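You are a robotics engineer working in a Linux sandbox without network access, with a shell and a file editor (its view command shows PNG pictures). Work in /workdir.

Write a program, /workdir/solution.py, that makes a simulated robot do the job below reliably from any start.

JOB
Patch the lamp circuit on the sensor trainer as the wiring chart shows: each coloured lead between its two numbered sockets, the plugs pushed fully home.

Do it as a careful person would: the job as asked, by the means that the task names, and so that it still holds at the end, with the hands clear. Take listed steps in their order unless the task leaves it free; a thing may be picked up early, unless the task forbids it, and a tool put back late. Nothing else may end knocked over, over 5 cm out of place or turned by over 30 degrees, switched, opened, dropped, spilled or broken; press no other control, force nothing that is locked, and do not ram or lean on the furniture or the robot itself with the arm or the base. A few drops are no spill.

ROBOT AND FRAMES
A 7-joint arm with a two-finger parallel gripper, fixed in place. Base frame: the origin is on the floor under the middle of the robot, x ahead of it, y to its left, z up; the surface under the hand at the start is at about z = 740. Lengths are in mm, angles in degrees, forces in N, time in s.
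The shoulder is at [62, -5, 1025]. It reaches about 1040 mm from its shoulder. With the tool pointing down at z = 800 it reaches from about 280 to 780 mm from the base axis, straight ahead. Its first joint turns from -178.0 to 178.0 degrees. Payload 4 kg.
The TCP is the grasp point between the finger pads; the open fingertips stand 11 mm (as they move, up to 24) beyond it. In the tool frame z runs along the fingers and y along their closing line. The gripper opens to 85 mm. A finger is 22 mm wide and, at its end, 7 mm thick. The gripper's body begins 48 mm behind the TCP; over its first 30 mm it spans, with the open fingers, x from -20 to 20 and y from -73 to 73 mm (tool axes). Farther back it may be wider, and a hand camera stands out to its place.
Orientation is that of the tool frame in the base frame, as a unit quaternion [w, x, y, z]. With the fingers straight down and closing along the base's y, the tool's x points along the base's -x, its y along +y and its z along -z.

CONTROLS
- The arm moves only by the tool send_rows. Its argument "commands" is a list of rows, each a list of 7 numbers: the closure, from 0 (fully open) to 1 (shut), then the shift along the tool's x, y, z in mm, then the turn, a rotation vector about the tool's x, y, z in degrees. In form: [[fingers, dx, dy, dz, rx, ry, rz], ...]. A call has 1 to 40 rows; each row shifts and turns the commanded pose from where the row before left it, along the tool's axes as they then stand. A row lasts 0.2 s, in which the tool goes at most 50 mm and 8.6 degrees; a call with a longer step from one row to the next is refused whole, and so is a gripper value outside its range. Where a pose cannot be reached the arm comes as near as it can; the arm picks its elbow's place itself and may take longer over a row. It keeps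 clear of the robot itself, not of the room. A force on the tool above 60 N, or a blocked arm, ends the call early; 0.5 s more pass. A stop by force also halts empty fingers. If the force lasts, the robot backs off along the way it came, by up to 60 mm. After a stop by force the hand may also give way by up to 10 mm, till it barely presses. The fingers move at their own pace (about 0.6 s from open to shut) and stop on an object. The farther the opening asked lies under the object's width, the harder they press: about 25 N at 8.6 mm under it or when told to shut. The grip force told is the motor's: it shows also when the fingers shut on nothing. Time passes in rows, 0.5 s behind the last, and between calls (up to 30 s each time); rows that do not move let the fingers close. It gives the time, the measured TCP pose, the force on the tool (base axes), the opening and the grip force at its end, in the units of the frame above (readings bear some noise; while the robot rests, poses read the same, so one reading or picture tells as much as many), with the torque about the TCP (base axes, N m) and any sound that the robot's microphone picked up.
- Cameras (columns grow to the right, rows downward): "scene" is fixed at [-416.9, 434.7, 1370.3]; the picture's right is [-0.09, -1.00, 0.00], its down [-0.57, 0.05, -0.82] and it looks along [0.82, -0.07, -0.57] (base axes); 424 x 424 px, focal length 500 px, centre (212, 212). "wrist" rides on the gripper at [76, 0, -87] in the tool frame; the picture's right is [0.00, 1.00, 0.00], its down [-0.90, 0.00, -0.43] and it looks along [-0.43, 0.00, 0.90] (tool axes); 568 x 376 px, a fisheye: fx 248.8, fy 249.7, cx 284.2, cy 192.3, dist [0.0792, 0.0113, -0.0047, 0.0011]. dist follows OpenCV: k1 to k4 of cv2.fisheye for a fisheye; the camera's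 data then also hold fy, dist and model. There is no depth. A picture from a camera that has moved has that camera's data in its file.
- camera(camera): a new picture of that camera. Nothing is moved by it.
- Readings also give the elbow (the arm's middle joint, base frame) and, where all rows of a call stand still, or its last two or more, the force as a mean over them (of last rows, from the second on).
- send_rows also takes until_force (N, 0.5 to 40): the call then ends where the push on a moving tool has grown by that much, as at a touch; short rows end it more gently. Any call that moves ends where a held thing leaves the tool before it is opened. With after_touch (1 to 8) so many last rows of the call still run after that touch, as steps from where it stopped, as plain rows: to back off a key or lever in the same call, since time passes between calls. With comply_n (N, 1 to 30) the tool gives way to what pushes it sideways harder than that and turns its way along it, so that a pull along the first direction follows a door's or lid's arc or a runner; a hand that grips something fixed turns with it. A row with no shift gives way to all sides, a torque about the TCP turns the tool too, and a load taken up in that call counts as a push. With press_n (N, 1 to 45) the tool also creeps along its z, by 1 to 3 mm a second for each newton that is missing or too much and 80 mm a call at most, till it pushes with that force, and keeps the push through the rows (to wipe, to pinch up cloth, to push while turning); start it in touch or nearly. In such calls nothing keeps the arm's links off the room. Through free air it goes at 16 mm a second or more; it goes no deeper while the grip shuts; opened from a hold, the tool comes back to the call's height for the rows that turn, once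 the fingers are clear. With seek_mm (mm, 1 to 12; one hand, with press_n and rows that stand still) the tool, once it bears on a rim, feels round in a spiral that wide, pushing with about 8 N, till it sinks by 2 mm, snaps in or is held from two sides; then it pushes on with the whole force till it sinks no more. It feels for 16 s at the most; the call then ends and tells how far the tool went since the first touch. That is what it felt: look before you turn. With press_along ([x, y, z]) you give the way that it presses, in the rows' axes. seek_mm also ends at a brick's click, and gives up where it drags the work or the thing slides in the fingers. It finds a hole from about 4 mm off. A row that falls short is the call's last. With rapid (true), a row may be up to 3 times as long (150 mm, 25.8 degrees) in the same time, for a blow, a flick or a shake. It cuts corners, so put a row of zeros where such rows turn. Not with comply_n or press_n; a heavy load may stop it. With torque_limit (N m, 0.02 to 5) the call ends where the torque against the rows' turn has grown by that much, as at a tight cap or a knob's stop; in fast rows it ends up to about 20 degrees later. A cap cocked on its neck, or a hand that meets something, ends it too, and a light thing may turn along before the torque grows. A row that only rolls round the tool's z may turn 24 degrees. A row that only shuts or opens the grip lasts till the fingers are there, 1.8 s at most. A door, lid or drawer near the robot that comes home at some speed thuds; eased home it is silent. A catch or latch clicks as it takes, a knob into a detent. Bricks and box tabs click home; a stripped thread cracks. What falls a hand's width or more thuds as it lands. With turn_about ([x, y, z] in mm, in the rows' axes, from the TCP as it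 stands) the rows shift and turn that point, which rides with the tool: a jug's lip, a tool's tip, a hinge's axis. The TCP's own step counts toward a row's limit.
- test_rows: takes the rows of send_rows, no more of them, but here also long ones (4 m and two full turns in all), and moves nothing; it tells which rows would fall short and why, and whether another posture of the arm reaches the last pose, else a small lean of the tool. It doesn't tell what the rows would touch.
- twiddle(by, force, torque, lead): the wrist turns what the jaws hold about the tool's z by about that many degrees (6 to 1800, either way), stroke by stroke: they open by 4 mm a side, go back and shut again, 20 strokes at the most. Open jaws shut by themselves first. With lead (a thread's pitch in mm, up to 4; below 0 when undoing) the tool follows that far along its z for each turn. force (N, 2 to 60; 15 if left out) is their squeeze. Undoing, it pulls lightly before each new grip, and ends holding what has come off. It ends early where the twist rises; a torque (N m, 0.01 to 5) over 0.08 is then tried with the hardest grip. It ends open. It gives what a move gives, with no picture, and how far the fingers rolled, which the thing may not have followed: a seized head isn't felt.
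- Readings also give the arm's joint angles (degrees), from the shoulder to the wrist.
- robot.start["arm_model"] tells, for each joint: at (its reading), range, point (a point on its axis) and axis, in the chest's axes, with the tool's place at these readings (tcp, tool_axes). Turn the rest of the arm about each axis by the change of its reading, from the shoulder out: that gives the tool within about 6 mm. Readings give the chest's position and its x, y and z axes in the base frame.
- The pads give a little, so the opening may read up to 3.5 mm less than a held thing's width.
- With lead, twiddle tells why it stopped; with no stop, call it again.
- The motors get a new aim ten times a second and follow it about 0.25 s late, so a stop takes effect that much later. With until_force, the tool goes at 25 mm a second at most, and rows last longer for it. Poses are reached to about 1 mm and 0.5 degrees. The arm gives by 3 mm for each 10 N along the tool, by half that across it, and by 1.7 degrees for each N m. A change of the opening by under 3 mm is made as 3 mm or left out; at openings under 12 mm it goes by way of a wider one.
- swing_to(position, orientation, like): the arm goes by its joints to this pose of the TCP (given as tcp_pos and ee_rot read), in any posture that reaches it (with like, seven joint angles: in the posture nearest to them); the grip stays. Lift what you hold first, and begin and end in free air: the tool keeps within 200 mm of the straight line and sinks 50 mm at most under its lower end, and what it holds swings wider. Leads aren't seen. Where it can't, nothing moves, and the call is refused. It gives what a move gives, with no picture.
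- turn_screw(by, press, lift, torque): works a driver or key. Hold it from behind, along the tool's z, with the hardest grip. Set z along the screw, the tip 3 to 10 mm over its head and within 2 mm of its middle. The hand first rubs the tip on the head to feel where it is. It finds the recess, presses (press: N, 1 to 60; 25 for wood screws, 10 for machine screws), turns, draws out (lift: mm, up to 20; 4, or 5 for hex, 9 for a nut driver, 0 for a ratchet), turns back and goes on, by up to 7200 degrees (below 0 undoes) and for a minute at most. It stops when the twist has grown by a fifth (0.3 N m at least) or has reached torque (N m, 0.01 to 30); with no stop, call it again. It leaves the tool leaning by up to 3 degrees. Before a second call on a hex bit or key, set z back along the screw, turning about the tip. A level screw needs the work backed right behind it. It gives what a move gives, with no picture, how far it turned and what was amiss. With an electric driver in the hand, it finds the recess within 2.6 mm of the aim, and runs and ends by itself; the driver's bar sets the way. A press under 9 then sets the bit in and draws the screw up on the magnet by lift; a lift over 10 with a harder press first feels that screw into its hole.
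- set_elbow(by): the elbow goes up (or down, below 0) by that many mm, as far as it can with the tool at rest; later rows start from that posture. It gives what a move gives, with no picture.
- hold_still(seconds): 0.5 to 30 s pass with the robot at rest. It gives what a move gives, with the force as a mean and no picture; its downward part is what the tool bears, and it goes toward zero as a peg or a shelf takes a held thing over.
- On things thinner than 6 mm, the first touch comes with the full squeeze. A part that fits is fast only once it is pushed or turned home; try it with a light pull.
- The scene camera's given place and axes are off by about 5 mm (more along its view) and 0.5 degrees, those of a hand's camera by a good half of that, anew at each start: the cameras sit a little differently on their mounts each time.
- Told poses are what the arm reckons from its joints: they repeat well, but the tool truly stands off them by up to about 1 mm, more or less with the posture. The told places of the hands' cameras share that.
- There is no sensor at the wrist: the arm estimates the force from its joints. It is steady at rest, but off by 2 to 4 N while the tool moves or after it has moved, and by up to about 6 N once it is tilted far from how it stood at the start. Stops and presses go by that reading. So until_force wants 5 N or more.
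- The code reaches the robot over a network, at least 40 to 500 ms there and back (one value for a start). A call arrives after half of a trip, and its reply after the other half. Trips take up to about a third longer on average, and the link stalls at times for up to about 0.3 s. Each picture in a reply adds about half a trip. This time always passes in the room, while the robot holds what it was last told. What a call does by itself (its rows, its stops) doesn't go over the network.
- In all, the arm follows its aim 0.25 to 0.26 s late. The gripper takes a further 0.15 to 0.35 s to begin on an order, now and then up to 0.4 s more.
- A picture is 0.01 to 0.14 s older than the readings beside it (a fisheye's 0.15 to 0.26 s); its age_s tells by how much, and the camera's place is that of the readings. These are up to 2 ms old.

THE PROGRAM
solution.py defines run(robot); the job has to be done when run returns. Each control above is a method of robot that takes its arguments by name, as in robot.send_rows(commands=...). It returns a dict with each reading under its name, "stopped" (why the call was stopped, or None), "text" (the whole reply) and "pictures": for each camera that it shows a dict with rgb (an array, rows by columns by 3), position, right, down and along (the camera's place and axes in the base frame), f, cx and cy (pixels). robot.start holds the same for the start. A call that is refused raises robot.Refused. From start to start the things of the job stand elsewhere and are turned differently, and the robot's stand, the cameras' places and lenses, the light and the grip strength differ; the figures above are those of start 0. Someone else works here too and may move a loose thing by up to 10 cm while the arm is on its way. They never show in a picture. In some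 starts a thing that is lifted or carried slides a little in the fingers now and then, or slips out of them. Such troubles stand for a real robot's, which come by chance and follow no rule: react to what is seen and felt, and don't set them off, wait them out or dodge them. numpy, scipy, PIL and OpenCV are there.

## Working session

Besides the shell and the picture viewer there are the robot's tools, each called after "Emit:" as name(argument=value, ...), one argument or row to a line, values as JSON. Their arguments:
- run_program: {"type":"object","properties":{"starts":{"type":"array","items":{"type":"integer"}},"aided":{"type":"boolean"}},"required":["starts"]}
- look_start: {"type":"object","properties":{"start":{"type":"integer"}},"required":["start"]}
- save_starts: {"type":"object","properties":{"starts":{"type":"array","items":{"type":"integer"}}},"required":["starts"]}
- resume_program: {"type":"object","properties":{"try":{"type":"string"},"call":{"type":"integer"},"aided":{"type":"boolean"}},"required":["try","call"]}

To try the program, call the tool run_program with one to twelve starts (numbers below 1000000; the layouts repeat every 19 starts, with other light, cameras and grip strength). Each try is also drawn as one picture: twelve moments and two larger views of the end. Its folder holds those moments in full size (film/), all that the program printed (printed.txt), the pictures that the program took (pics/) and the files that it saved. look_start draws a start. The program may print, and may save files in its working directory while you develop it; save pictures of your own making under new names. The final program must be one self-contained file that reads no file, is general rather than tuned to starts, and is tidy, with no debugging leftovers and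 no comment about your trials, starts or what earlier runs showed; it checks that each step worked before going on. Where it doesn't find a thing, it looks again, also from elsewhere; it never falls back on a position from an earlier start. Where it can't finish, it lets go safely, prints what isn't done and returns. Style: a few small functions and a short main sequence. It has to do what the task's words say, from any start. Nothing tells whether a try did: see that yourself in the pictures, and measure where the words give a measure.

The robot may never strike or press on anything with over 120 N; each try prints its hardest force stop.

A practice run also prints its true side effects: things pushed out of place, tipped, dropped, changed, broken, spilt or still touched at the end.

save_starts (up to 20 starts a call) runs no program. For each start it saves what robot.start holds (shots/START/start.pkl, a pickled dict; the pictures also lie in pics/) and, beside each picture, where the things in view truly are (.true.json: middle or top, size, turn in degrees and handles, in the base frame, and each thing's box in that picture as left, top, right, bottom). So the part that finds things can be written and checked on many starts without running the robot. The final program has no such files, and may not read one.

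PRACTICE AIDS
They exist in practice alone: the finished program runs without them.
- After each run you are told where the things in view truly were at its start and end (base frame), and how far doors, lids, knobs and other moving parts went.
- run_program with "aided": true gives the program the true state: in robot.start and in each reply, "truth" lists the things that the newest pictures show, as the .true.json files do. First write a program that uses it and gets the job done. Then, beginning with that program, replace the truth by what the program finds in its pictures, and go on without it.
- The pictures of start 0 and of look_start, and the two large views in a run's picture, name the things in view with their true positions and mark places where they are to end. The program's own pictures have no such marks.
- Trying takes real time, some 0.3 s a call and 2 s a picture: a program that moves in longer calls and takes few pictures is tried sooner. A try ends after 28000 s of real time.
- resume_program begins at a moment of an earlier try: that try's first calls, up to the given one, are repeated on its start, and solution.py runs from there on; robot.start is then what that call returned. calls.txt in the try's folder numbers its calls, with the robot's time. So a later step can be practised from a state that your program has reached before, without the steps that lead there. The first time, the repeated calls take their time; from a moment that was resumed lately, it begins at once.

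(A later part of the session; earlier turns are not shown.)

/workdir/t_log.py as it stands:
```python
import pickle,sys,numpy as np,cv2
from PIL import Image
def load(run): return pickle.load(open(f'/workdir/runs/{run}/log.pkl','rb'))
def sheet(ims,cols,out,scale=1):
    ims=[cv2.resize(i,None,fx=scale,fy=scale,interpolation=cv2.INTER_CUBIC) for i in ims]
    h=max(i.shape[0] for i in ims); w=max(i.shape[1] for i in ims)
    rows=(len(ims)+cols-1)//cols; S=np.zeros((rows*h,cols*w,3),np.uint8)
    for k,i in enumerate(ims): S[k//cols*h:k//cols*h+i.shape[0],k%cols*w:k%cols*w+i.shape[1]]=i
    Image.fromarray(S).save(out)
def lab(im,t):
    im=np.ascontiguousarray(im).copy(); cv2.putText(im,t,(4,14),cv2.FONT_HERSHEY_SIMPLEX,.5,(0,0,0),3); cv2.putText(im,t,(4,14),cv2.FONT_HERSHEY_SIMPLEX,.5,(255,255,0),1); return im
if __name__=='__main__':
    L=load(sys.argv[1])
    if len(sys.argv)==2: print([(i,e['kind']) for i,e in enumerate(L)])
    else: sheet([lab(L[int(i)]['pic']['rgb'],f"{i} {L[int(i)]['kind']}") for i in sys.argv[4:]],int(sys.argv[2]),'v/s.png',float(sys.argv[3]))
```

```bash
cd /workdir && cat runs/005_start21/trace.txt | cut -c1-150 | head -120
```

```text
   0.0 begin 
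   0.0   spot_trainer  -> F([567.1 352.6 802. ] 39.0)
   0.0   calibrate F([567.1 352.6 802. ] 39.0)
   8.7     pic 0
  13.6     pic 1
  19.2     pic 2
  19.2   calibrate  -> [F([574.8 343.2 803.2] 40.8),.]
  19.2 begin  -> .
  19.2 {'red': [4, 8], 'purple': [7, 10], 'green': [5, 9], 'black': [2, 6], 'blue': [1, 3]} [-0.58  0.56 -0.49  0.11 -0.42 -0.16] [574.8 343.2 803.2] 
  19.2 survey 
  22.9   pic 3
  22.9    trainer [574.6 343.7 803.2] 40.53 plugged [] unsnapped [] loose set()
  22.9 next_lead  -> black
  22.9 plug_in black
  22.9   find_plugs black -> [black(-154,-105,32° 0.68),black(-206,-142,42° 0.65)]
  22.9   first_move [black(-154,-105,32° 0.68),black(-206,-142,42° 0.65)] -> [black(-154,-105,32° 0.68),6,None]
  22.9   take black(-154,-105,32° 0.68)
  26.8     pic 4
  26.8     grip_site black(-154,-106,34° 0.96) -> F(-151.5,-109.8,34°)
  36.5     shut_on_plug 746.72 -> 19.38
  36.5   take  -> [[2.2, 0.0, 19.4],True]
  40.0   line_up black 6 [2.2, 0.0, 19.4]
  47.8     pic 5
  51.0     pic 6
  51.0     plug_in_hand F(18.1,-53.9,-90°) black 19.38 -> [1.0, -0.3, 19.4]
  51.0   line_up  -> [1.0, -0.3, 19.4]
  51.0   feel_into 6 [1.0, -0.3, 19.4]
  52.7     . [ 19.1 -35.2 -10.7] F [-0.3 -0.2 -0.2] gap 10.8  
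  54.1     . [ 19.  -30.1 -10.5] F [-0.5 -1.2 -0.5] gap 10.8  
  55.5     . [ 19.1 -25.  -10.5] F [-1.1 -3.3 -1. ] gap 10.8  
  55.5   feel_into  -> True
  55.5   push_home 6 [1.0, -0.3, 19.4]
  57.0     . [ 19.1 -17.2 -10.4] F [ -1.1 -11.    1.9] gap 10.8  heard: snap
  58.4     . [ 19.  -17.4 -10.6] F [ 0.9  1.6 -1.4] gap 10.8  
  59.8     . [ 18.8 -18.7 -10.6] F [ 0.9 -0.6 -0.5] gap 17.9  
  61.1     . [ 19.2 -19.1  58.8] F [-0.8  0.7 -0.7] gap 17.9  
  61.1 survey 
  62.9   pic 7
  62.9    trainer [574.6 343.6 803.2] 40.59 plugged [6] unsnapped [] loose set()
  62.9 next_lead  -> black
  62.9 plug_in black
  62.9   find_plugs black -> [black(-159,-131,80° 0.68)]
  62.9   take black(-159,-131,80° 0.68)
  67.1     pic 8
  67.1     grip_site black(-158,-130,77° 0.94) -> F(-154.0,-130.8,77°)
  76.1     shut_on_plug 746.72 -> 20.08
  76.1   take  -> [[3.3, 0.0, 20.1],True]
  79.7   line_up black 2 [3.3, 0.0, 20.1]
  83.3     pic 9
  86.4     pic 10
  86.4     plug_in_hand F(-128.7,-54.0,-90°) black 20.08 -> [1.0, -0.3, 20.1]
  86.4   line_up  -> [1.0, -0.3, 20.1]
  86.4   feel_into 2 [1.0, -0.3, 20.1]
  88.1     . [-129.9  -34.9  -10.1] F [ 0.6 -0.4  0.6] gap 11.3  
  89.1     . [-130.   -35.1   -9.2] F [ 1.1 -0.7 -0.2] gap 11.3  
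  90.5     . [-129.1  -30.5  -10.2] F [ 0.1 -0.7 -1.2] gap 11.3  
  91.8     . [-129.2  -28.   -10.1] F [-0.3 -6.1  0.1] gap 11.3  
  93.0     . [-129.3  -23.8  -10.1] F [ 2.4 -6.8 -0.1] gap 11.3  
  93.0   feel_into  -> True
  93.0   push_home 2 [1.0, -0.3, 20.1]
  94.4     . [-129.1  -17.7  -10.2] F [ 2.1 -9.4  1.8] gap 10.8  heard: snap
  95.5     . [-129.1  -17.9  -10.3] F [ 1.1 -0.7 -3.9] gap 10.8  
  96.9     . [-129.1  -17.9   -9.1] F [-0.1 -0.2  0.2] gap 17.9  
  98.3     . [-129.2  -17.6   57.9] F [1.2 0.4 0.5] gap 17.9  
  98.3 survey 
 100.5   pic 11
 100.5    trainer [574.4 344.  803.2] 40.59 plugged [2, 6] unsnapped [] loose set()
 100.5 next_lead  -> blue
 100.5 plug_in blue
 100.5   find_plugs blue -> [blue(-0,-91,7° 0.76),blue(-60,-99,6° 0.72)]
 100.5   first_move [blue(-0,-91,7° 0.76),blue(-60,-99,6° 0.72)] -> [blue(-60,-99,6° 0.72),1,None]
 100.5   take blue(-60,-99,6° 0.72)
 103.7     pic 12
 103.7     grip_site blue(-60,-99,8° 0.98) -> F(-58.9,-102.8,8°)
 112.7     shut_on_plug 746.72 -> 19.68
 112.7   take  -> [[3.6, 0.0, 19.7],True]
 116.2   line_up blue 1 [3.6, 0.0, 19.7]
 121.5     pic 13
 124.5     pic 14
 124.5     plug_in_hand F(-172.1,-54.1,-91°) blue 19.68 -> [2.0, -0.2, 19.7]
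 124.5   line_up  -> [2.0, -0.2, 19.7]
 124.5   feel_into 1 [2.0, -0.2, 19.7]
 126.3     . [-166.4  -36.9  -11. ] F [ 0.7 -0.5  0.2] gap 10.8  
 127.2     . [-166.   -35.7   -9.5] F [ 0.6 -0.8 -0.6] gap 10.8  
 128.6     . [-166.3  -31.5  -10.5] F [ 1.4 -2.7 -0.9] gap 10.8  
 129.8     . [-166.4  -26.4  -10.8] F [ 1.1 -1.6 -3.7] gap 10.8  
 129.8   feel_into  -> True
 129.8   push_home 1 [2.0, -0.2, 19.7]
 131.3     . [-166.4  -18.5  -10.4] F [  2.2 -12.1   0.1] gap 10.8  heard: snap
 132.7     . [-166.3  -18.7  -10.7] F [ 1.  -0.6 -3.8] gap 10.8  
 134.1     . [-166.8  -19.2   -9.9] F [-0.1  0.3 -0.9] gap 17.9  
 135.5     . [-166.6  -18.5   58.4] F [ 0.  -0.3 -0.3] gap 17.9  
 135.5 survey 
 137.6   pic 15
 137.6    trainer [574.6 343.8 803.2] 40.62 plugged [1, 2, 6] unsnapped [] loose set()
 137.6 next_lead  -> blue
 137.6 plug_in blue
 137.6   find_plugs blue -> [blue(-12,-84,-46° 0.82)]
 137.6   take blue(-12,-84,-46° 0.82)
 140.8     pic 16
 140.8     grip_site blue(-12,-84,-46° 0.97) -> F(-14.7,-87.1,-46°)
 149.9     shut_on_plug 746.72 -> 19.08
 150.8   take  -> [[3.4, 0.0, 19.1],True]
 154.3   line_up blue 3 [3.4, 0.0, 19.1]
 158.1     pic 17
 161.3     pic 18
 161.3     plug_in_hand F(-93.9,-55.5,-90°) blue 19.08 -> [2.3, -0.0, 19.1]
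 161.3   line_up  -> [2.3, -0.0, 19.1]
 161.3   feel_into 3 [2.3, -0.0, 19.1]
 163.0     . [-91.5 -36.2 -11.1] F [ 0.4 -1.5  0.2] gap 10.8  
 164.0     . [-92.8 -36.  -11. ] F [ 0.2 -1.2  0.4] gap 10.8  
 165.4     . [-92.4 -31.5 -11.1] F [ 3.1 -2.5 -0.2] gap 10.8  
 166.5     . [-92.4 -26.4 -11.1] F [ 1.6 -2.6 -0.6] gap 10.8  
 166.5   feel_into  -> True
 166.5   push_home 3 [2.3, -0.0, 19.1]
 168.1     . [-92.4 -19.1 -10.9] F [  2.2 -10.7   2.6] gap 10.8  heard: snap
 169.5     . [-92.4 -19.3 -11.2] F [ 2.3 -1.3 -0.4] gap 10.8  
 170.8     . [-93.4 -20.  -11. ] F [ 1.5  0.5 -0.7] gap 17.9  
 172.2     . [-92.8 -19.7  58.3] F [ 0.5 -0.4 -0.8] gap 17.9  
 172.2 survey 
```

View /workdir/runs/005_start21/film.png

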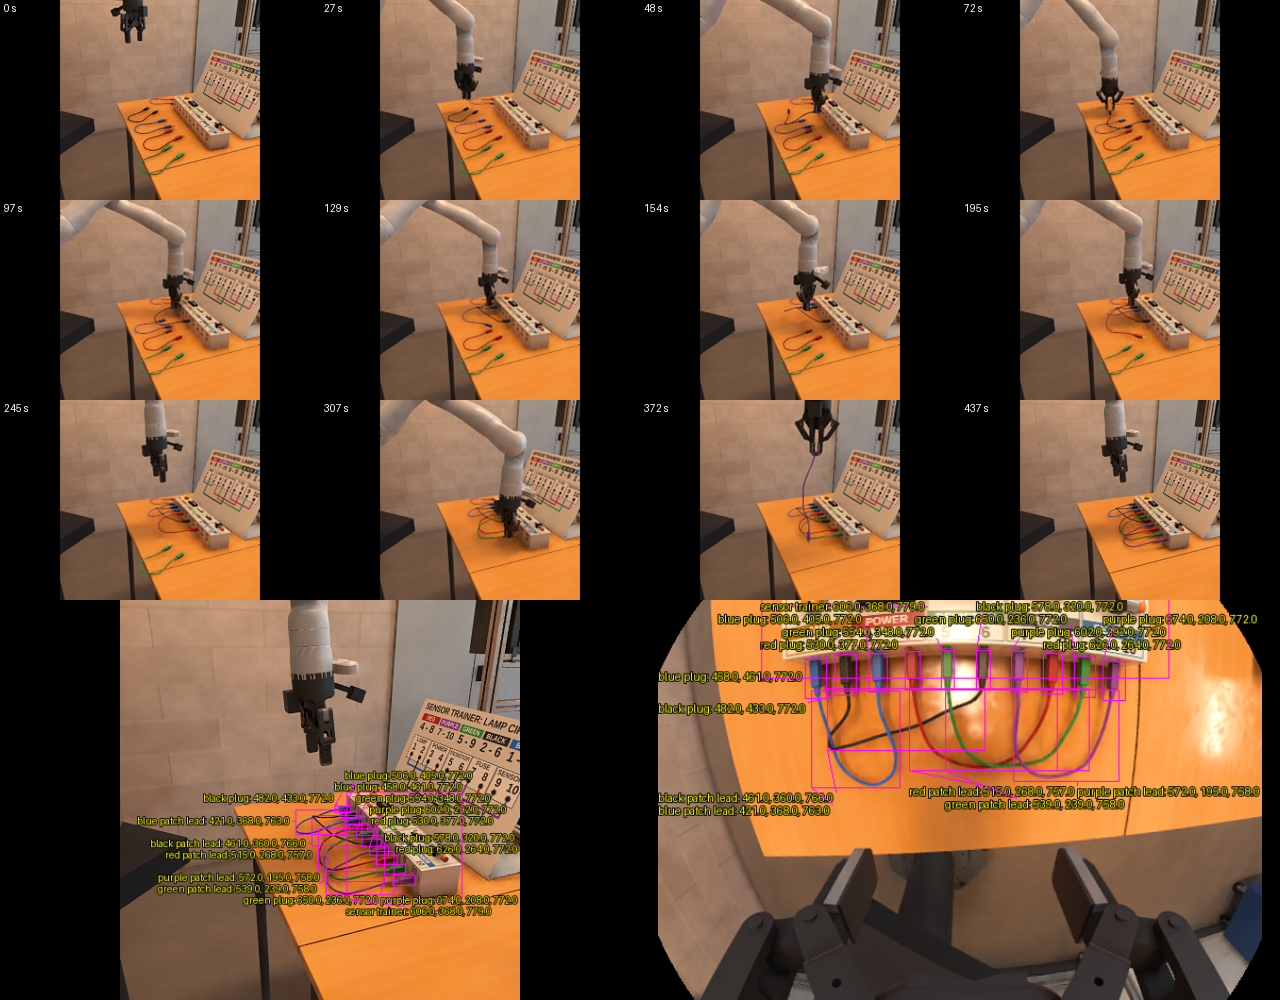

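```bash
cd /workdir && cat > tr.py <<'E'
import sys,re
run=sys.argv[1]; t0=float(sys.argv[2]) if len(sys.argv)>2 else 0; t1=float(sys.argv[3]) if len(sys.argv)>3 else 1e9
verbose=len(sys.argv)>4
out=''
for l in open(f'/workdir/runs/{run}/trace.txt'):
    try: t=float(l[:6]); s=l[7:].strip()
    except: print(l.rstrip()); continue
    if not t0<=t<=t1: continue
    s=s.replace(', ',',')
    if verbose: print('%.0f'%t,s[:130]); continue
    w=s.split()[0]
    if w=='survey': out+='\n%.0f:'%t
    elif w=='pic': out+=' #'+s.split()[1]
    elif w=='trainer': out+=' L'+s.split('loose')[1] if 'set()' not in s else ''
    elif w=='find_plugs': out+=' '+s.split('->')[1].strip()
    elif w=='first_move': out+=' FM'+s.split('->')[1].strip()
    elif w=='grip_site': out+=' site '+s[10:].replace(' -> F','@')
    elif w=='take' and '->' in s: out+=' took'+s.split('->')[1]
    elif w=='plug_in_hand': out+=' hand'+s.split('->')[1]
    elif w=='line_up' and '->' not in s: out+=' up'+s.split()[2]
    elif w=='feel_into' and '->' in s: out+=' IN' if 'True' in s else ' MISS'
    elif w=='!!': out+=' !!'+s[3:60]
    elif w=='.': out+=' snap' if 'snap' in s else ' thud' if 'thud' in s else ' stop' if 'stopped' in s else ''
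    elif w in('clear_spot',): out+=' spot'+s.split('->')[1]
    elif w in ('take','plug_in','next_lead','shut_on_plug','line_up','feel_into','push_home','begin','calibrate','spot_trainer') or '->' in s or w[0]=='{': pass
    else: out+=' '+w
print(out)
E
python3 tr.py 005_start26 0 420; python3 tr.py 005_start19 0 1000
```

```text
 #0 #1 #2
19: #3 [black(-91,-77,-8° 0.69),black(-148,-66,-12° 0.68)] FM[black(-91,-77,-8° 0.69),6,None] #4 site black(-90,-78,-12° 0.95)@(-90.6,-82.2,-12°) took [[4.2,0.0,19.9],True] up6 #5 #6 hand [2.8,0.0,19.9] IN snap
61: #7 [black(-134,-64,49° 0.68)] #8 site black(-132,-63,45° 0.96)@(-129.0,-66.0,45°) took [[4.2,0.0,19.4],True] up2 #9 #10 hand [3.1,0.2,19.4] IN snap
96: #11 [blue(6,-69,-4° 0.85),blue(-54,-64,-7° 0.74)] FM[blue(-54,-64,-7° 0.74),1,None] #12 site blue(-54,-65,-4° 0.97)@(-54.1,-68.6,-4°) took [[4.0,0.0,19.6],True] up1 #13 #14 hand [2.7,0.3,19.6] IN snap
135: #15 #16 #17 [blue(24,-20,-26° 0.59)] #18 !!take the blue plug is not where it was seen let_go
150: #19 #20 #21 #22 [blue(9,-54,-40° 0.45)] #23 !!take the blue plug is not where it was seen let_go
167: #24 #25 #26 #27 [blue(2,-64,156° 0.46)] #28 site blue(9,-52,-40° 0.55)@(8.0,-53.4,-40°) !!shut_on_plug the fingers shut on 6.4 mm,not on a plug let_go
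204: #29 #30 #31 #32 [blue(-85,-126,-104° 0.44)] #33 site blue(-93,-127,-118° 0.51)@(-96.9,-125.1,-118°) !!shut_on_plug the fingers shut on 5.2 mm,not on a plug let_go
238: #34 [red(46,-99,8° 0.90),red(105,-90,8° 0.77)] FM[red(46,-99,8° 0.90),4,None] #35 site red(46,-99,8° 0.98)@(46.6,-102.6,8°) took [[3.2,0.0,20.2],True] up4 #36 #37 hand [2.7,0.4,20.2] IN snap
279: #38 [red(93,-82,-54° 0.82)] #39 site red(93,-83,-52° 0.97)@(89.7,-85.2,-52°) took [[5.0,0.0,19.8],True] up8 #40 #41 hand [4.4,0.2,19.8] IN snap
316: #42 [green(154,-146,-20° 0.66),green(203,-157,-12° 0.62)] FM[green(154,-146,-20° 0.66),5,None] #43 site green(151,-145,-13° 0.98)@(149.7,-149.1,-13°) took [[4.2,0.0,19.8],True] up5 #44 #45 hand [4.1,0.0,19.8] IN snap
360: #46 [green(162,-143,-88° 0.64)] #47 site green(155,-142,-83° 0.99)@(151.5,-142.1,-83°) took [[3.3,0.0,19.4],True] up9 #48 #49 hand [2.6,0.2,19.4] IN snap
399: #50 [purple(-265,-54,-12° 0.73),purple(-207,-67,-14° 0.72)] FM[purple(-265,-54,-12° 0.73),7,[165.5,-142.0]] #51 site purple(-266,-54,-12° 0.99)@(-266.5,-57.9,-12°) took [[3.8,0.0,19.5],True] lay_far_end
 #0 #1 #2
20: #3 [blue(20,-73,12° 0.72),blue(76,-59,16° 0.66)] FM[blue(20,-73,12° 0.72),1,None] #4 site blue(19,-75,14° 0.97)@(19.5,-78.7,14°) took [[3.0,0.0,20.2],True] up1 #5 #6 hand [2.3,-0.9,20.2] IN snap
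64: #7 [blue(24,-58,-36° 0.67)] #8 site blue(23,-59,-40° 0.96)@(20.5,-62.5,-40°) took [[4.4,0.0,19.9],True] up3 #9 #10 hand [4.1,-0.9,19.9] IN snap
102: #11 [red(98,-140,6° 0.73),red(149,-140,8° 0.69)] FM[red(98,-140,6° 0.73),4,None] #12 site red(96,-140,8° 0.98)@(97.0,-144.0,8°) took [[3.4,0.0,20.0],True] up4 #13 #14 hand [2.4,-0.6,20.0] IN snap
144: #15 [red(120,-123,-78° 0.79)] #16 site red(118,-123,-75° 0.98)@(114.3,-123.9,-75°) took [[4.3,0.0,19.5],True] up8 #17 #18 hand [3.3,-0.7,19.5] IN snap
181: #19 [purple(-166,-112,20° 0.79),purple(-221,-135,20° 0.72)] FM[purple(-221,-135,20° 0.72),7,[145.5,-102.0]] #20 site purple(-221,-137,23° 0.99)@(-219.8,-141.1,23°) took [[3.8,0.0,19.8],True] lay_far_end up7 #21 #22 hand [2.6,-1.0,19.8] IN snap
252: #23 [purple(150,-84,-30° 0.74)] #24 site purple(149,-85,-32° 0.97)@(147.3,-88.4,-32°) took [[3.9,0.0,19.7],True] up10 #25 #26 hand [2.7,-0.7,19.7] IN snap
285: #27 #28 [black(-141,-120,36° 0.79),black(-142,-149,18° 0.70)] FM[black(-142,-149,18° 0.70),6,[-71.5,-142.0]] #29 site black(-142,-152,24° 0.88)@(-139.1,-158.9,24°) took [[6.9,0.0,21.1],False] grip_afresh set_down spot [-156.0,-200.0] lay_far_end up6 #30 #31 hand [16.2,-0.9,19.4] grip_afresh set_down spot [18.0,-74.0] up6 #32 #33 hand [9.2,-1.2,19.7] MISS grip_afresh set_down spot [18.0,-74.0] up6 #34 #35 hand [9.3,-1.3,19.7] MISS !!plug_in the black plug does not go into socket 6 let_go set_down stop !!set_down a move was stopped: stopped in row 2: the force  stop
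484: #36 [black(24,-35,-25° 0.84),black(76,-159,-74° 0.66)] FM[black(76,-159,-74° 0.66),6,[-91.5,-142.0]] #37 site black(75,-157,-70° 0.95)@(71.2,-158.0,-70°) took [[4.1,0.0,20.0],True] lay_far_end up6 #38 #39 hand [2.7,-0.5,20.0] IN snap
551: #40 [black(-104,-115,64° 0.65)] #41 site black(-102,-114,58° 0.91)@(-98.7,-116.2,58°) took [[3.9,0.0,19.7],True] up2 #42 #43 hand [1.6,-1.0,19.7] IN snap
592: #44 [green(203,-125,-12° 0.66),green(261,-140,-13° 0.65)] FM[green(203,-125,-12° 0.66),5,[131.5,-82.0]] #45 site green(203,-125,-13° 0.99)@(202.0,-129.1,-13°) took [[3.9,0.0,19.6],True] lay_far_end up5 #46 #47 hand [3.5,-0.8,19.6] IN snap
653: #48 [green(178,-100,56° 0.83)] #49 site green(164,-99,34° 0.74) [F(177.0,-117.3,34°)]@(166.8,-102.4,34°) !!shut_on_plug the fingers shut on 2.4 mm,not on a plug let_go
673: #50 [green(131,-94,-45° 0.67)] #51 site green(128,-96,-52° 0.99)@(124.7,-98.8,-52°) took [[3.8,0.0,19.5],True] up9 #52 #53 hand [1.4,-0.3,19.5] MISS grip_afresh set_down spot [42.0,-200.0] !!shut_on_plug the fingers shut on 15.3 mm,not on a plug let_go
773: #54 [green(43,-198,-22° 0.76)] #55 site green(43,-194,-22° 0.85)@(41.8,-198.1,-22°) !!shut_on_plug the fingers shut on 15.3 mm,not on a plug let_go
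790: #56 [green(45,-194,-22° 0.73)] #57 site green(44,-194,-24° 0.85)@(39.1,-205.3,-24°) !!shut_on_plug the fingers shut on 15.3 mm,not on a plug let_go
808: #58 [green(43,-197,-24° 0.73)] #59 site green(44,-194,-26° 0.86)@(45.8,-190.4,-26°) !!shut_on_plug the fingers shut on 15.5 mm,not on a plug let_go
826: #60 [green(45,-193,-28° 0.70)] #61 site green(44,-195,-30° 0.86)@(49.5,-184.3,-30°) !!shut_on_plug the fingers shut on 15.3 mm,not on a plug let_go
843: #62 [green(45,-194,-28° 0.72)] #63 site green(45,-195,-30° 0.83)@(42.6,-198.3,-30°) !!shut_on_plug the fingers shut on 15.5 mm,not on a plug let_go
861: #64 [green(44,-198,-30° 0.72)] #65 site green(45,-196,-30° 0.82)@(23.8,-227.2,-46°) draw_cable stop
881: #66 [green(28,-224,-58° 0.71)] #67 site green(28,-224,-62° 0.99)@(30.1,-222.6,-62°) took [[-3.1,0.0,19.4],False] grip_afresh set_down spot [12.0,-194.0] up9 #68 #69 hand [1.3,-1.1,19.7] IN
949: #70 L {9} push_again snap
969: #71
```

```bash
cd /workdir && python3 t_log.py 005_start26 3 0.9 11 12 15 16 18 19 23 28 34
```

```text
(no output)
```

View /workdir/v/s.png

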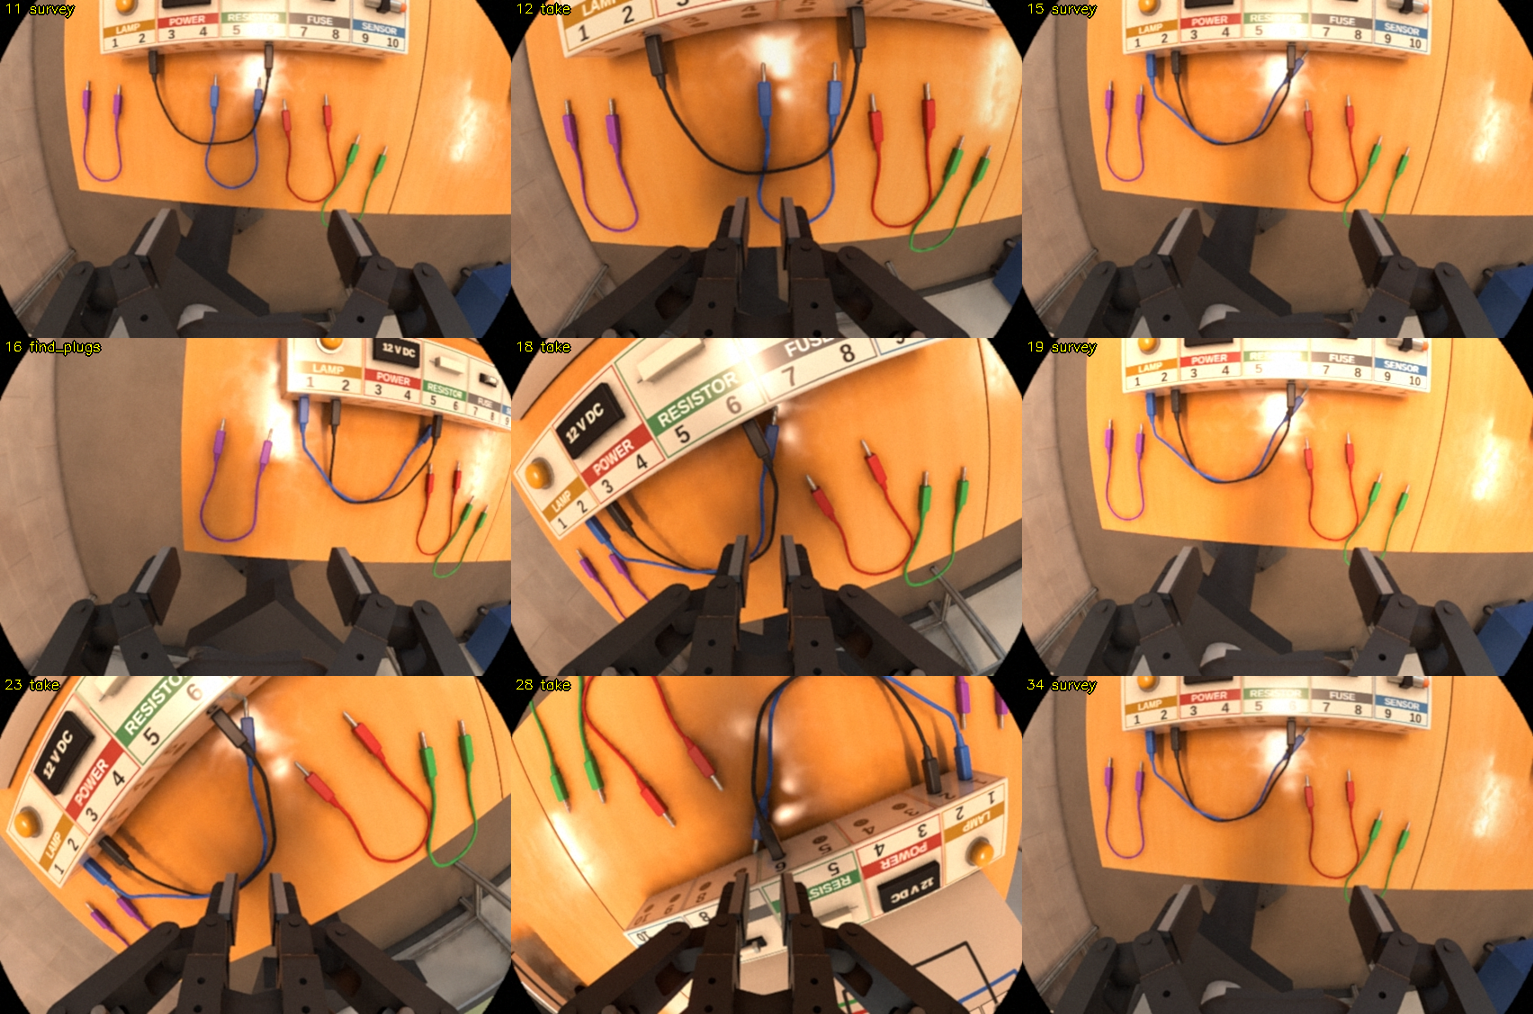

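```bash
cd /workdir && python3 t_log.py 005_start19 4 0.68 3 27 29 31 33 35 36 40 44 48 49 50 53 55 66 69
```

```text
(no output)
```

View /workdir/v/s.png

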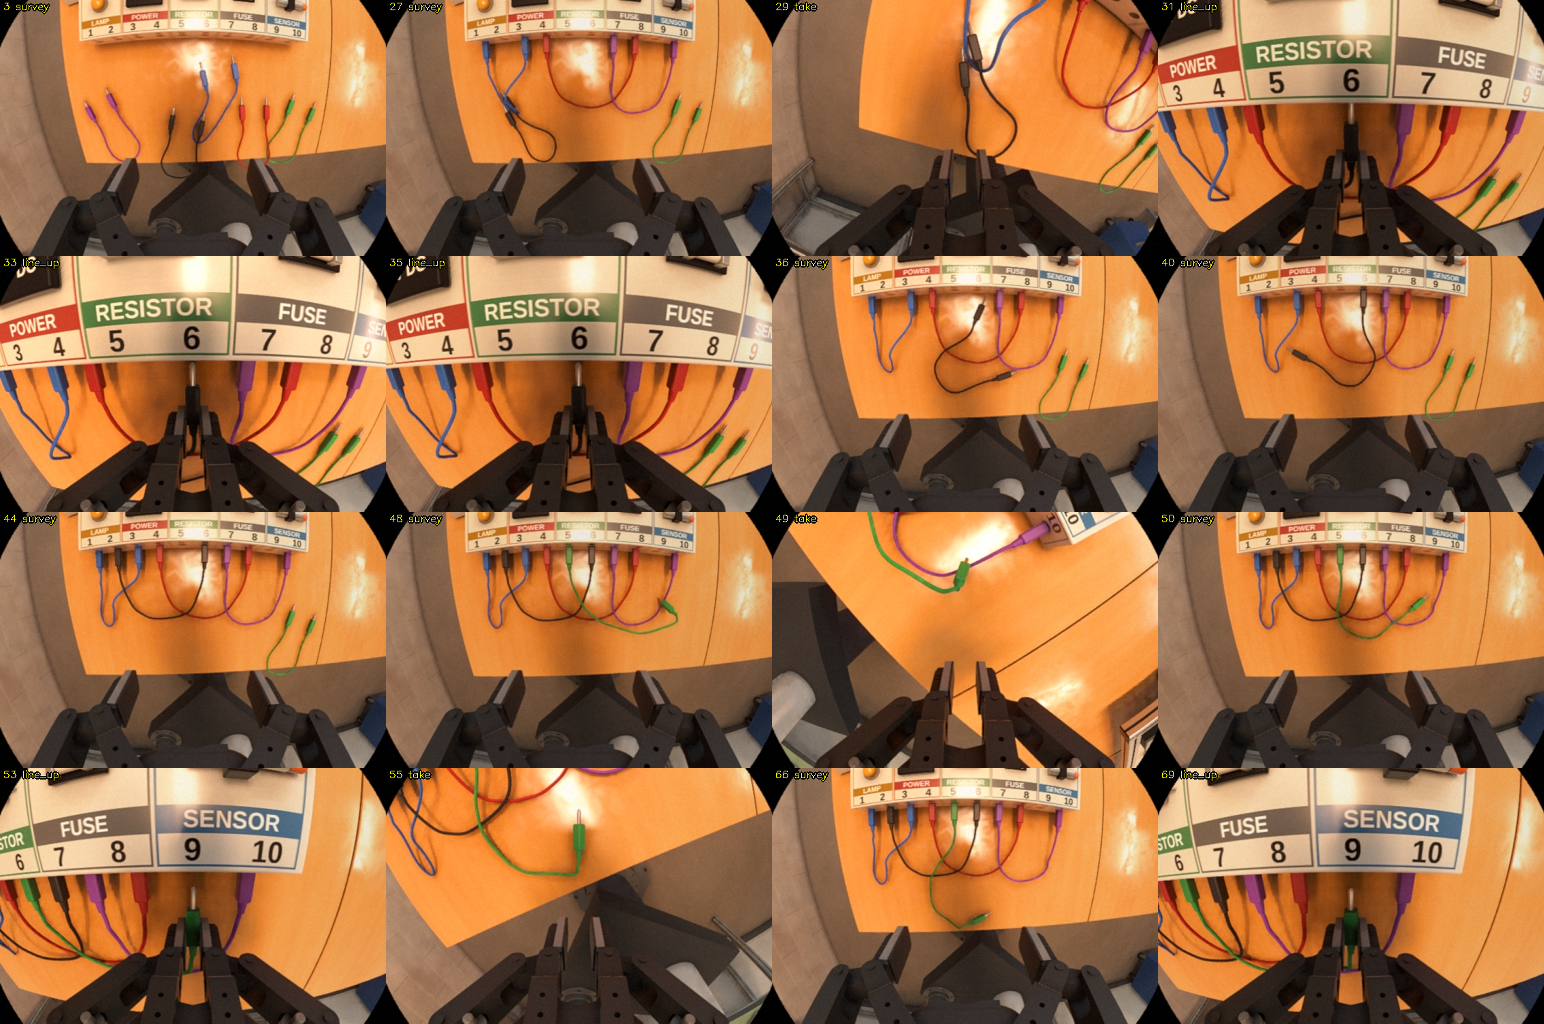

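```bash
cd /workdir && for r in 24 23 28; do python3 tr.py 005_start$r | sed 's/ site [a-z]*/ s/; s/ FM\[[a-z]*/ FM[/; s/the fingers shut on//g; s/,not on a plug//g; s/a move was stopped: stopped in row//g'; done
```

```text
 #0 #1 #2
20: #3 [red(3,-122,4° 0.91),red(64,-119,-0° 0.87)] FM[(3,-122,4° 0.91),4,None] #4 s(3,-121,2° 0.98)@(2.8,-124.9,2°) took [[4.1,0.0,19.7],True] up4 #5 #6 hand [2.0,-0.8,19.7] IN snap
62: #7 [red(58,-108,-50° 0.86)] #8 s(57,-108,-50° 0.97)@(54.4,-111.1,-50°) took [[3.4,0.0,19.9],True] up8 #9 #10 hand [3.5,-0.8,19.9] IN snap
101: #11 [black(-142,-82,17° 0.74),black(-199,-101,24° 0.72)] FM[(-142,-82,17° 0.74),6,None] #12 s(-140,-83,14° 0.95)@(-139.0,-87.4,14°) took [[3.2,0.0,20.3],True] up6 #13 #14 hand [2.6,-0.8,20.3] IN snap
146: #15 [black(-171,-103,55° 0.71)] #16 s(-168,-104,50° 0.94)@(-165.4,-106.1,50°) took [[4.8,0.0,19.4],True] up2 #17 #18 hand [3.2,-0.8,19.4] IN snap
185: #19 [green(113,-110,16° 0.73),green(171,-96,14° 0.70)] FM[(113,-110,16° 0.73),5,None] #20 s(113,-111,14° 0.99)@(113.6,-114.6,14°) took [[3.8,0.0,19.8],True] up5 #21 #22 hand [2.3,-0.7,19.8] IN snap
228: #23 [green(145,-90,-63° 0.73)] #24 s(144,-91,-60° 0.99)@(140.5,-92.6,-60°) took [[3.7,0.0,19.7],True] up9 #25 #26 hand [3.6,-0.8,19.7] IN snap
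267: #27 [purple(-256,-118,-29° 0.69),purple(-309,-90,-27° 0.68)] FM[(-256,-118,-29° 0.69),7,[175.5,-142.0]] #28 s(-254,-114,-27° 0.99)@(-255.7,-118.1,-27°) took [[3.8,0.0,20.5],True] lay_far_end up7 #29 #30 hand [1.9,-0.9,20.5] IN snap
343: #31 [purple(-3,-156,71° 0.88)] #32 s(-2,-156,68° 0.97)@(11.5,-161.5,68°) took [[14.5,0.0,18.8],False] grip_afresh set_down spot [42.0,-92.0] up10 #33 #34 hand [4.7,-0.5,19.6] MISS grip_afresh set_down spot [168.0,-74.0] up10 #35 #36 hand [5.9,-0.5,19.2] MISS grip_afresh set_down spot [168.0,-74.0] up10 #37 #38 hand [8.6,-0.6,19.6] MISS !!plug_in the purple plug does not go into socket 10 let_go set_down spot [168.0,-74.0]
599: #39 [purple(173,-71,-46° 0.86)] #40 s(171,-74,-46° 0.77)@(168.3,-76.5,-46°) took [[4.3,0.0,19.5],True] up10 #41 #42 hand [3.9,-0.4,19.5] IN snap
641: #43 [blue(-96,-142,30° 0.74),blue(-59,-118,42° 0.72)] FM[(-96,-142,30° 0.74),1,None] #44 s(-96,-144,31° 0.98)@(-94.2,-147.8,31°) took [[2.5,0.0,19.7],True] up1 #45 #46 hand [1.0,-0.9,19.7] IN snap
683: #47 [blue(-56,-114,-22° 0.81)] #48 s(-55,-113,-22° 0.95)@(-55.1,-113.3,-22°) took [[0.3,0.0,20.0],False] grip_afresh set_down stop !!set_down  5: the force  let_go set_down stop !!set_down  2: the force 
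714: #49 #50 [blue(-109,-58,32° 0.72)] #51 s(-109,-59,30° 0.97)@(-102.2,-71.5,30°) took [[13.4,0.0,22.1],False] grip_afresh set_down spot [-144.0,-116.0] !!shut_on_plug  15.2 mm let_go
756: #52 [blue(-147,-84,-4° 0.76)] #53 s(-147,-85,-2° 0.83)@(-147.1,-88.9,-2°) !!shut_on_plug  15.2 mm let_go
776: #54 [blue(-149,-80,-4° 0.74)] #55 s(-149,-81,-3° 0.86)@(-148.8,-80.8,-3°) !!shut_on_plug  15.2 mm let_go
795: #56 [blue(-153,-76,0° 0.76)] #57 s(-150,-77,-2° 0.89)@(-150.2,-72.7,-2°) !!shut_on_plug  15.2 mm let_go
815: #58 [blue(-156,-72,-0° 0.77)] #59 s(-153,-73,-4° 0.90)@(-153.7,-87.3,-4°) stop !!shut_on_plug  15.2 mm let_go
834: #60 [blue(-156,-72,0° 0.78)] #61 s(-153,-73,-4° 0.87)@(-142.5,-113.0,72°) draw_cable stop
859: #62 [blue(-152,-64,12° 0.77)] #63 s(-151,-66,20° 0.98)@(-136.6,-100.8,40°) draw_cable stop
883: #64 [blue(-155,-73,21° 0.72)] #65 s(-148,-81,-144° 0.75) [F(-160.5,-63.5,-144°),F(-162.1,-59.9,-157°),F(-163.4,-56.1,-161°),F(-164.2,-52.2,-169°),F(-165.0,-48.3,-169°),F(-165.5,-44.3,-173°)]@(-144.2,-86.3,-144°) took [[-5.0,0.0,19.6],False] grip_afresh set_down spot [-198.0,-86.0] up3 #66 #67 !!plug_in_hand no blue plug is seen pin first in the finger let_go set_down spot [-84.0,-74.0]
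949: #68 [blue(-137,-112,-140° 0.75)] #69 s(-139,-109,-136° 0.89)@(-149.8,-97.0,-136°) took [[14.7,0.0,19.4],False] grip_afresh set_down spot [-216.0,-74.0] stop up3 #70 #71 hand [12.7,-0.7,22.1] grip_afresh set_down spot [-78.0,-104.0] stop up3 #72 #73 hand [13.7,-0.1,22.0] grip_afresh set_down spot [-78.0,-104.0] stop up3 #74 #75 hand [13.7,0.0,21.3] !!plug_in the blue plug does not go into socket 3 let_go set_down spot [-78.0,-104.0]
1071: #76 [blue(-83,-86,-24° 0.77)] #77 s(-81,-87,-22° 0.89)@(-76.5,-76.0,-22°) took [[-12.4,0.0,21.5],False] grip_afresh set_down spot [-108.0,-170.0] stop up3 #78 #79 !!plug_in_hand no blue plug is seen pin first in the finger let_go set_down spot [-108.0,-170.0] stop
1139: #80
 #0 #1 #2
20: #3 [red(120,-136,15° 0.78),red(177,-129,22° 0.74)] FM[(120,-136,15° 0.78),4,None] #4 s(120,-135,14° 0.97)@(120.5,-139.1,14°) took [[3.8,0.0,20.1],True] up4 #5 #6 hand [2.4,-0.4,20.1] IN snap
64: #7 [red(162,-84,-66° 0.85)] #8 s(161,-84,-64° 0.97)@(172.0,-79.1,-64°) took [[-12.2,0.0,20.0],False] grip_afresh set_down spot [102.0,-74.0] up8 #9 #10 hand [0.1,0.0,18.9] IN
121: #11 L {8} push_again snap
140: #12 [purple(-163,-82,20° 0.75),purple(-219,-104,18° 0.75)] FM[(-163,-82,20° 0.75),7,[225.5,-82.0]] #13 s(-163,-83,21° 0.99)@(-161.6,-87.2,21°) took [[4.2,0.0,19.9],True] lay_far_end up7 #14 #15 hand [1.8,-0.3,19.9] IN snap
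212: #16 [purple(181,-93,-68° 0.78)] #17 s(179,-91,-64° 0.97)@(145.6,-108.9,-60°) draw_cable stop
233: #18 [purple(147,-110,-68° 0.78)] #19 s(146,-109,-66° 0.98)@(138.6,-112.6,-66°) took [[8.2,0.0,18.9],True] up10 #20 #21 hand [7.7,0.1,18.9] IN snap
268: #22 [blue(9,-84,2° 0.86),blue(-51,-92,6° 0.63)] FM[(-51,-92,6° 0.63),1,None] #23 s(-51,-92,8° 0.88)@(-52.0,-84.2,8°) took [[-7.4,0.0,20.1],False] grip_afresh set_down spot [-84.0,-98.0] stop !!set_down  3: the force  let_go set_down spot [-84.0,-98.0] stop !!set_down  2: the force 
297: !!survey a place is out of reach let_go
302: #24 #25 [black(-93,-123,-6° 0.77),black(-33,-129,-8° 0.73)] FM[(-93,-123,-6° 0.77),2,None] #26 s(-93,-123,-6° 0.97) [F(-95.1,-145.2,-6°),F(-94.9,-149.2,2°),F(-95.1,-153.2,-2°),F(-95.2,-157.2,-2°),F(-95.9,-161.1,-10°)]@(-93.2,-127.3,-6°) took [[3.0,0.0,18.4],True] up2 #27 #28 hand [1.6,-0.3,18.4] IN snap
342: #29 [black(-31,-129,-10° 0.70)] #30 s(-30,-130,-14° 0.80)@(-32.5,-141.6,-14°) stop !!shut_on_plug  0.0 mm let_go
359: #31 [black(-27,-111,-56° 0.63)] #32 s(-27,-112,-57° 0.70)@(-64.6,-137.5,-49°) draw_cable stop
379: #33 [black(-58,-135,-64° 0.78)] #34 s(-57,-135,-64° 0.93)@(-71.6,-142.0,-64°) took [[15.5,0.0,20.0],False] grip_afresh set_down spot [-78.0,-188.0] up6 #35 #36 hand [16.5,0.3,19.4] grip_afresh set_down spot [-12.0,-164.0] up6 #37 #38 hand [13.1,0.2,20.2] grip_afresh set_down spot [-12.0,-164.0] up6 #39 #40 hand [14.6,0.2,18.8] !!plug_in the black plug does not go into socket 6 let_go set_down spot [-12.0,-164.0]
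501: #41 [black(-12,-143,-12° 0.71)] #42 s(-11,-143,-10° 0.86)@(-11.8,-147.1,-10°) !!shut_on_plug  14.8 mm let_go
518: #43 [blue(-31,-46,-21° 0.76),blue(-114,-38,-12° 0.74)] FM[(-31,-46,-21° 0.76),3,[-212.5,-122.0]] #44 s(-30,-47,-24° 0.98)@(-31.3,-50.8,-24°) took [[2.7,0.0,19.0],True] lay_far_end up3 #45 #46 hand [1.1,0.1,19.0] IN snap
580: #47 [blue(-260,-124,74° 0.63)] #48 s(-251,-125,68° 0.99)@(-247.7,-126.6,68°) took [[4.9,0.0,19.8],True] up1 #49 #50 hand [4.8,-0.3,19.8] IN snap
617: #51 [green(120,-63,-98° 0.83),green(127,-103,-94° 0.71)] FM[(120,-63,-98° 0.83),5,None] #52 s(120,-64,-98° 1.00)@(115.8,-63.1,-98°) took [[4.1,0.0,19.6],True] up5 #53 #54 hand [3.5,0.2,19.6] IN snap
657: #55 [green(119,-82,-72° 0.84)] #56 s(117,-82,-76° 0.91)@(113.2,-83.0,-76°) took [[5.0,0.0,19.7],True] up9 #57 #58 hand [0.9,0.0,19.7] grip_afresh set_down spot [54.0,-164.0] up9 #59 #60 hand [3.3,-0.5,18.9] MISS grip_afresh set_down spot [54.0,-164.0] up9 #61 #62 hand [2.4,0.0,21.7] MISS !!plug_in the green plug does not go into socket 9 let_go set_down spot [54.0,-164.0]
826: #63 [green(105,-136,-17° 0.70)] #64 s(105,-136,-18° 0.99) [F(98.4,-156.8,-18°),F(97.2,-160.6,-18°),F(95.2,-164.1,-30°),F(92.3,-166.9,-46°),F(88.6,-168.2,-70°)]@(102.8,-143.5,-18°) took [[6.1,0.0,21.1],False] grip_afresh set_down spot [60.0,-188.0] stop stop up9 #65 #66 hand [8.7,-0.0,21.9] IN
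885: #67 L {9} push_again snap
903: #68 [black(-13,-136,-28° 0.66)] #69 s(-11,-136,-26° 0.82)@(-17.6,-148.1,-26°) took [[14.4,0.0,19.4],False] grip_afresh set_down spot [-72.0,-152.0] up6 #70 #71 hand [4.3,-0.4,19.2] IN snap
961: #72
 #0 #1 #2
20: #3 [blue(-16,-102,3° 0.77),blue(-78,-106,8° 0.68)] FM[(-78,-106,8° 0.68),1,None] #4 s(-76,-106,4° 0.97)@(-75.4,-110.4,4°) took [[4.3,0.0,19.5],True] up1 #5 #6 hand [3.5,-0.2,19.5] IN snap
60: #7 [blue(-26,-93,-52° 0.78)] #8 s(-26,-94,-54° 0.97)@(-29.0,-96.3,-54°) took [[2.2,0.0,19.6],True] up3 #9 #10 hand [2.7,-0.7,19.6] IN snap
98: #11 [red(23,-136,12° 0.91),red(82,-124,10° 0.82)] FM[(23,-136,12° 0.91),4,None] #12 s(23,-134,10° 0.98)@(23.6,-137.9,10°) took [[3.7,0.0,19.9],True] up4 #13 #14 hand [2.5,-0.6,19.9] IN snap
137: #15 [red(73,-111,-58° 0.88)] #16 s(73,-111,-57° 0.95)@(69.8,-113.3,-57°) took [[4.9,0.0,19.6],True] up8 #17 #18 hand [4.7,-0.2,19.6] IN snap
176: #19 [black(-200,-141,0° 0.66),black(-140,-145,-0° 0.59)] FM[(-200,-141,0° 0.66),6,[-151.5,-92.0]] #20 s(-197,-141,-4° 0.97)@(-197.7,-145.3,-4°) took [[3.9,0.0,19.1],True] lay_far_end up6 #21 #22 hand [3.2,-0.7,19.1] IN snap
239: #23 [black(-135,-141,60° 0.63)] #24 s(-126,-143,47° 0.79)@(-96.2,-166.9,59°) draw_cable
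260: #25 [black(-99,-164,68° 0.69)] #26 s(-97,-163,63° 0.88)@(-88.3,-167.9,63°) took [[10.2,0.0,20.3],False] grip_afresh set_down spot [-60.0,-146.0] up2 #27 #28 hand [13.9,-0.6,19.1] grip_afresh set_down spot [-132.0,-74.0] up2 #29 #30 hand [5.6,-0.5,19.3] IN snap
340: #31 [green(128,-102,24° 0.69),green(183,-79,24° 0.68)] FM[(128,-102,24° 0.69),5,None] #32 s(128,-100,23° 0.99)@(129.8,-104.0,23°) took [[3.9,0.0,19.5],True] up5 #33 #34 hand [3.1,-0.3,19.5] IN snap
379: #35 [green(142,-78,-53° 0.70)] #36 s(142,-79,-54° 0.98)@(138.6,-81.8,-54°) took [[3.5,0.0,19.8],True] up9 #37 #38 hand [3.1,-0.4,19.8] IN snap
414: #39 [purple(-237,-90,-1° 0.73),purple(-297,-89,-0° 0.72)] FM[(-237,-90,-1° 0.73),7,[175.5,-142.0]] #40 s(-237,-90,-1° 0.99)@(-237.4,-93.6,-1°) took [[4.0,0.0,20.5],True] lay_far_end up7 #41 #42 hand [2.2,-0.3,20.5] IN snap
492: #43 [purple(-4,-161,78° 0.90)] #44 s(-3,-161,77° 0.98)@(0.9,-161.8,77°) took [[3.7,0.0,19.5],True] up10 #45 #46 hand [2.9,-0.2,19.5] IN snap
535: #47
```

```bash
cd /workdir && python3 t_log.py 005_start24 4 0.68 3 19 27 31 34 36 38 39 43 47 49 52 53 62 68 80 && cp v/s.png v/a.png && python3 t_log.py 005_start23 4 0.68 3 7 8 12 16 22 24 29 33 36 41 43 51 55 60 72
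```

```text
(no output)
```

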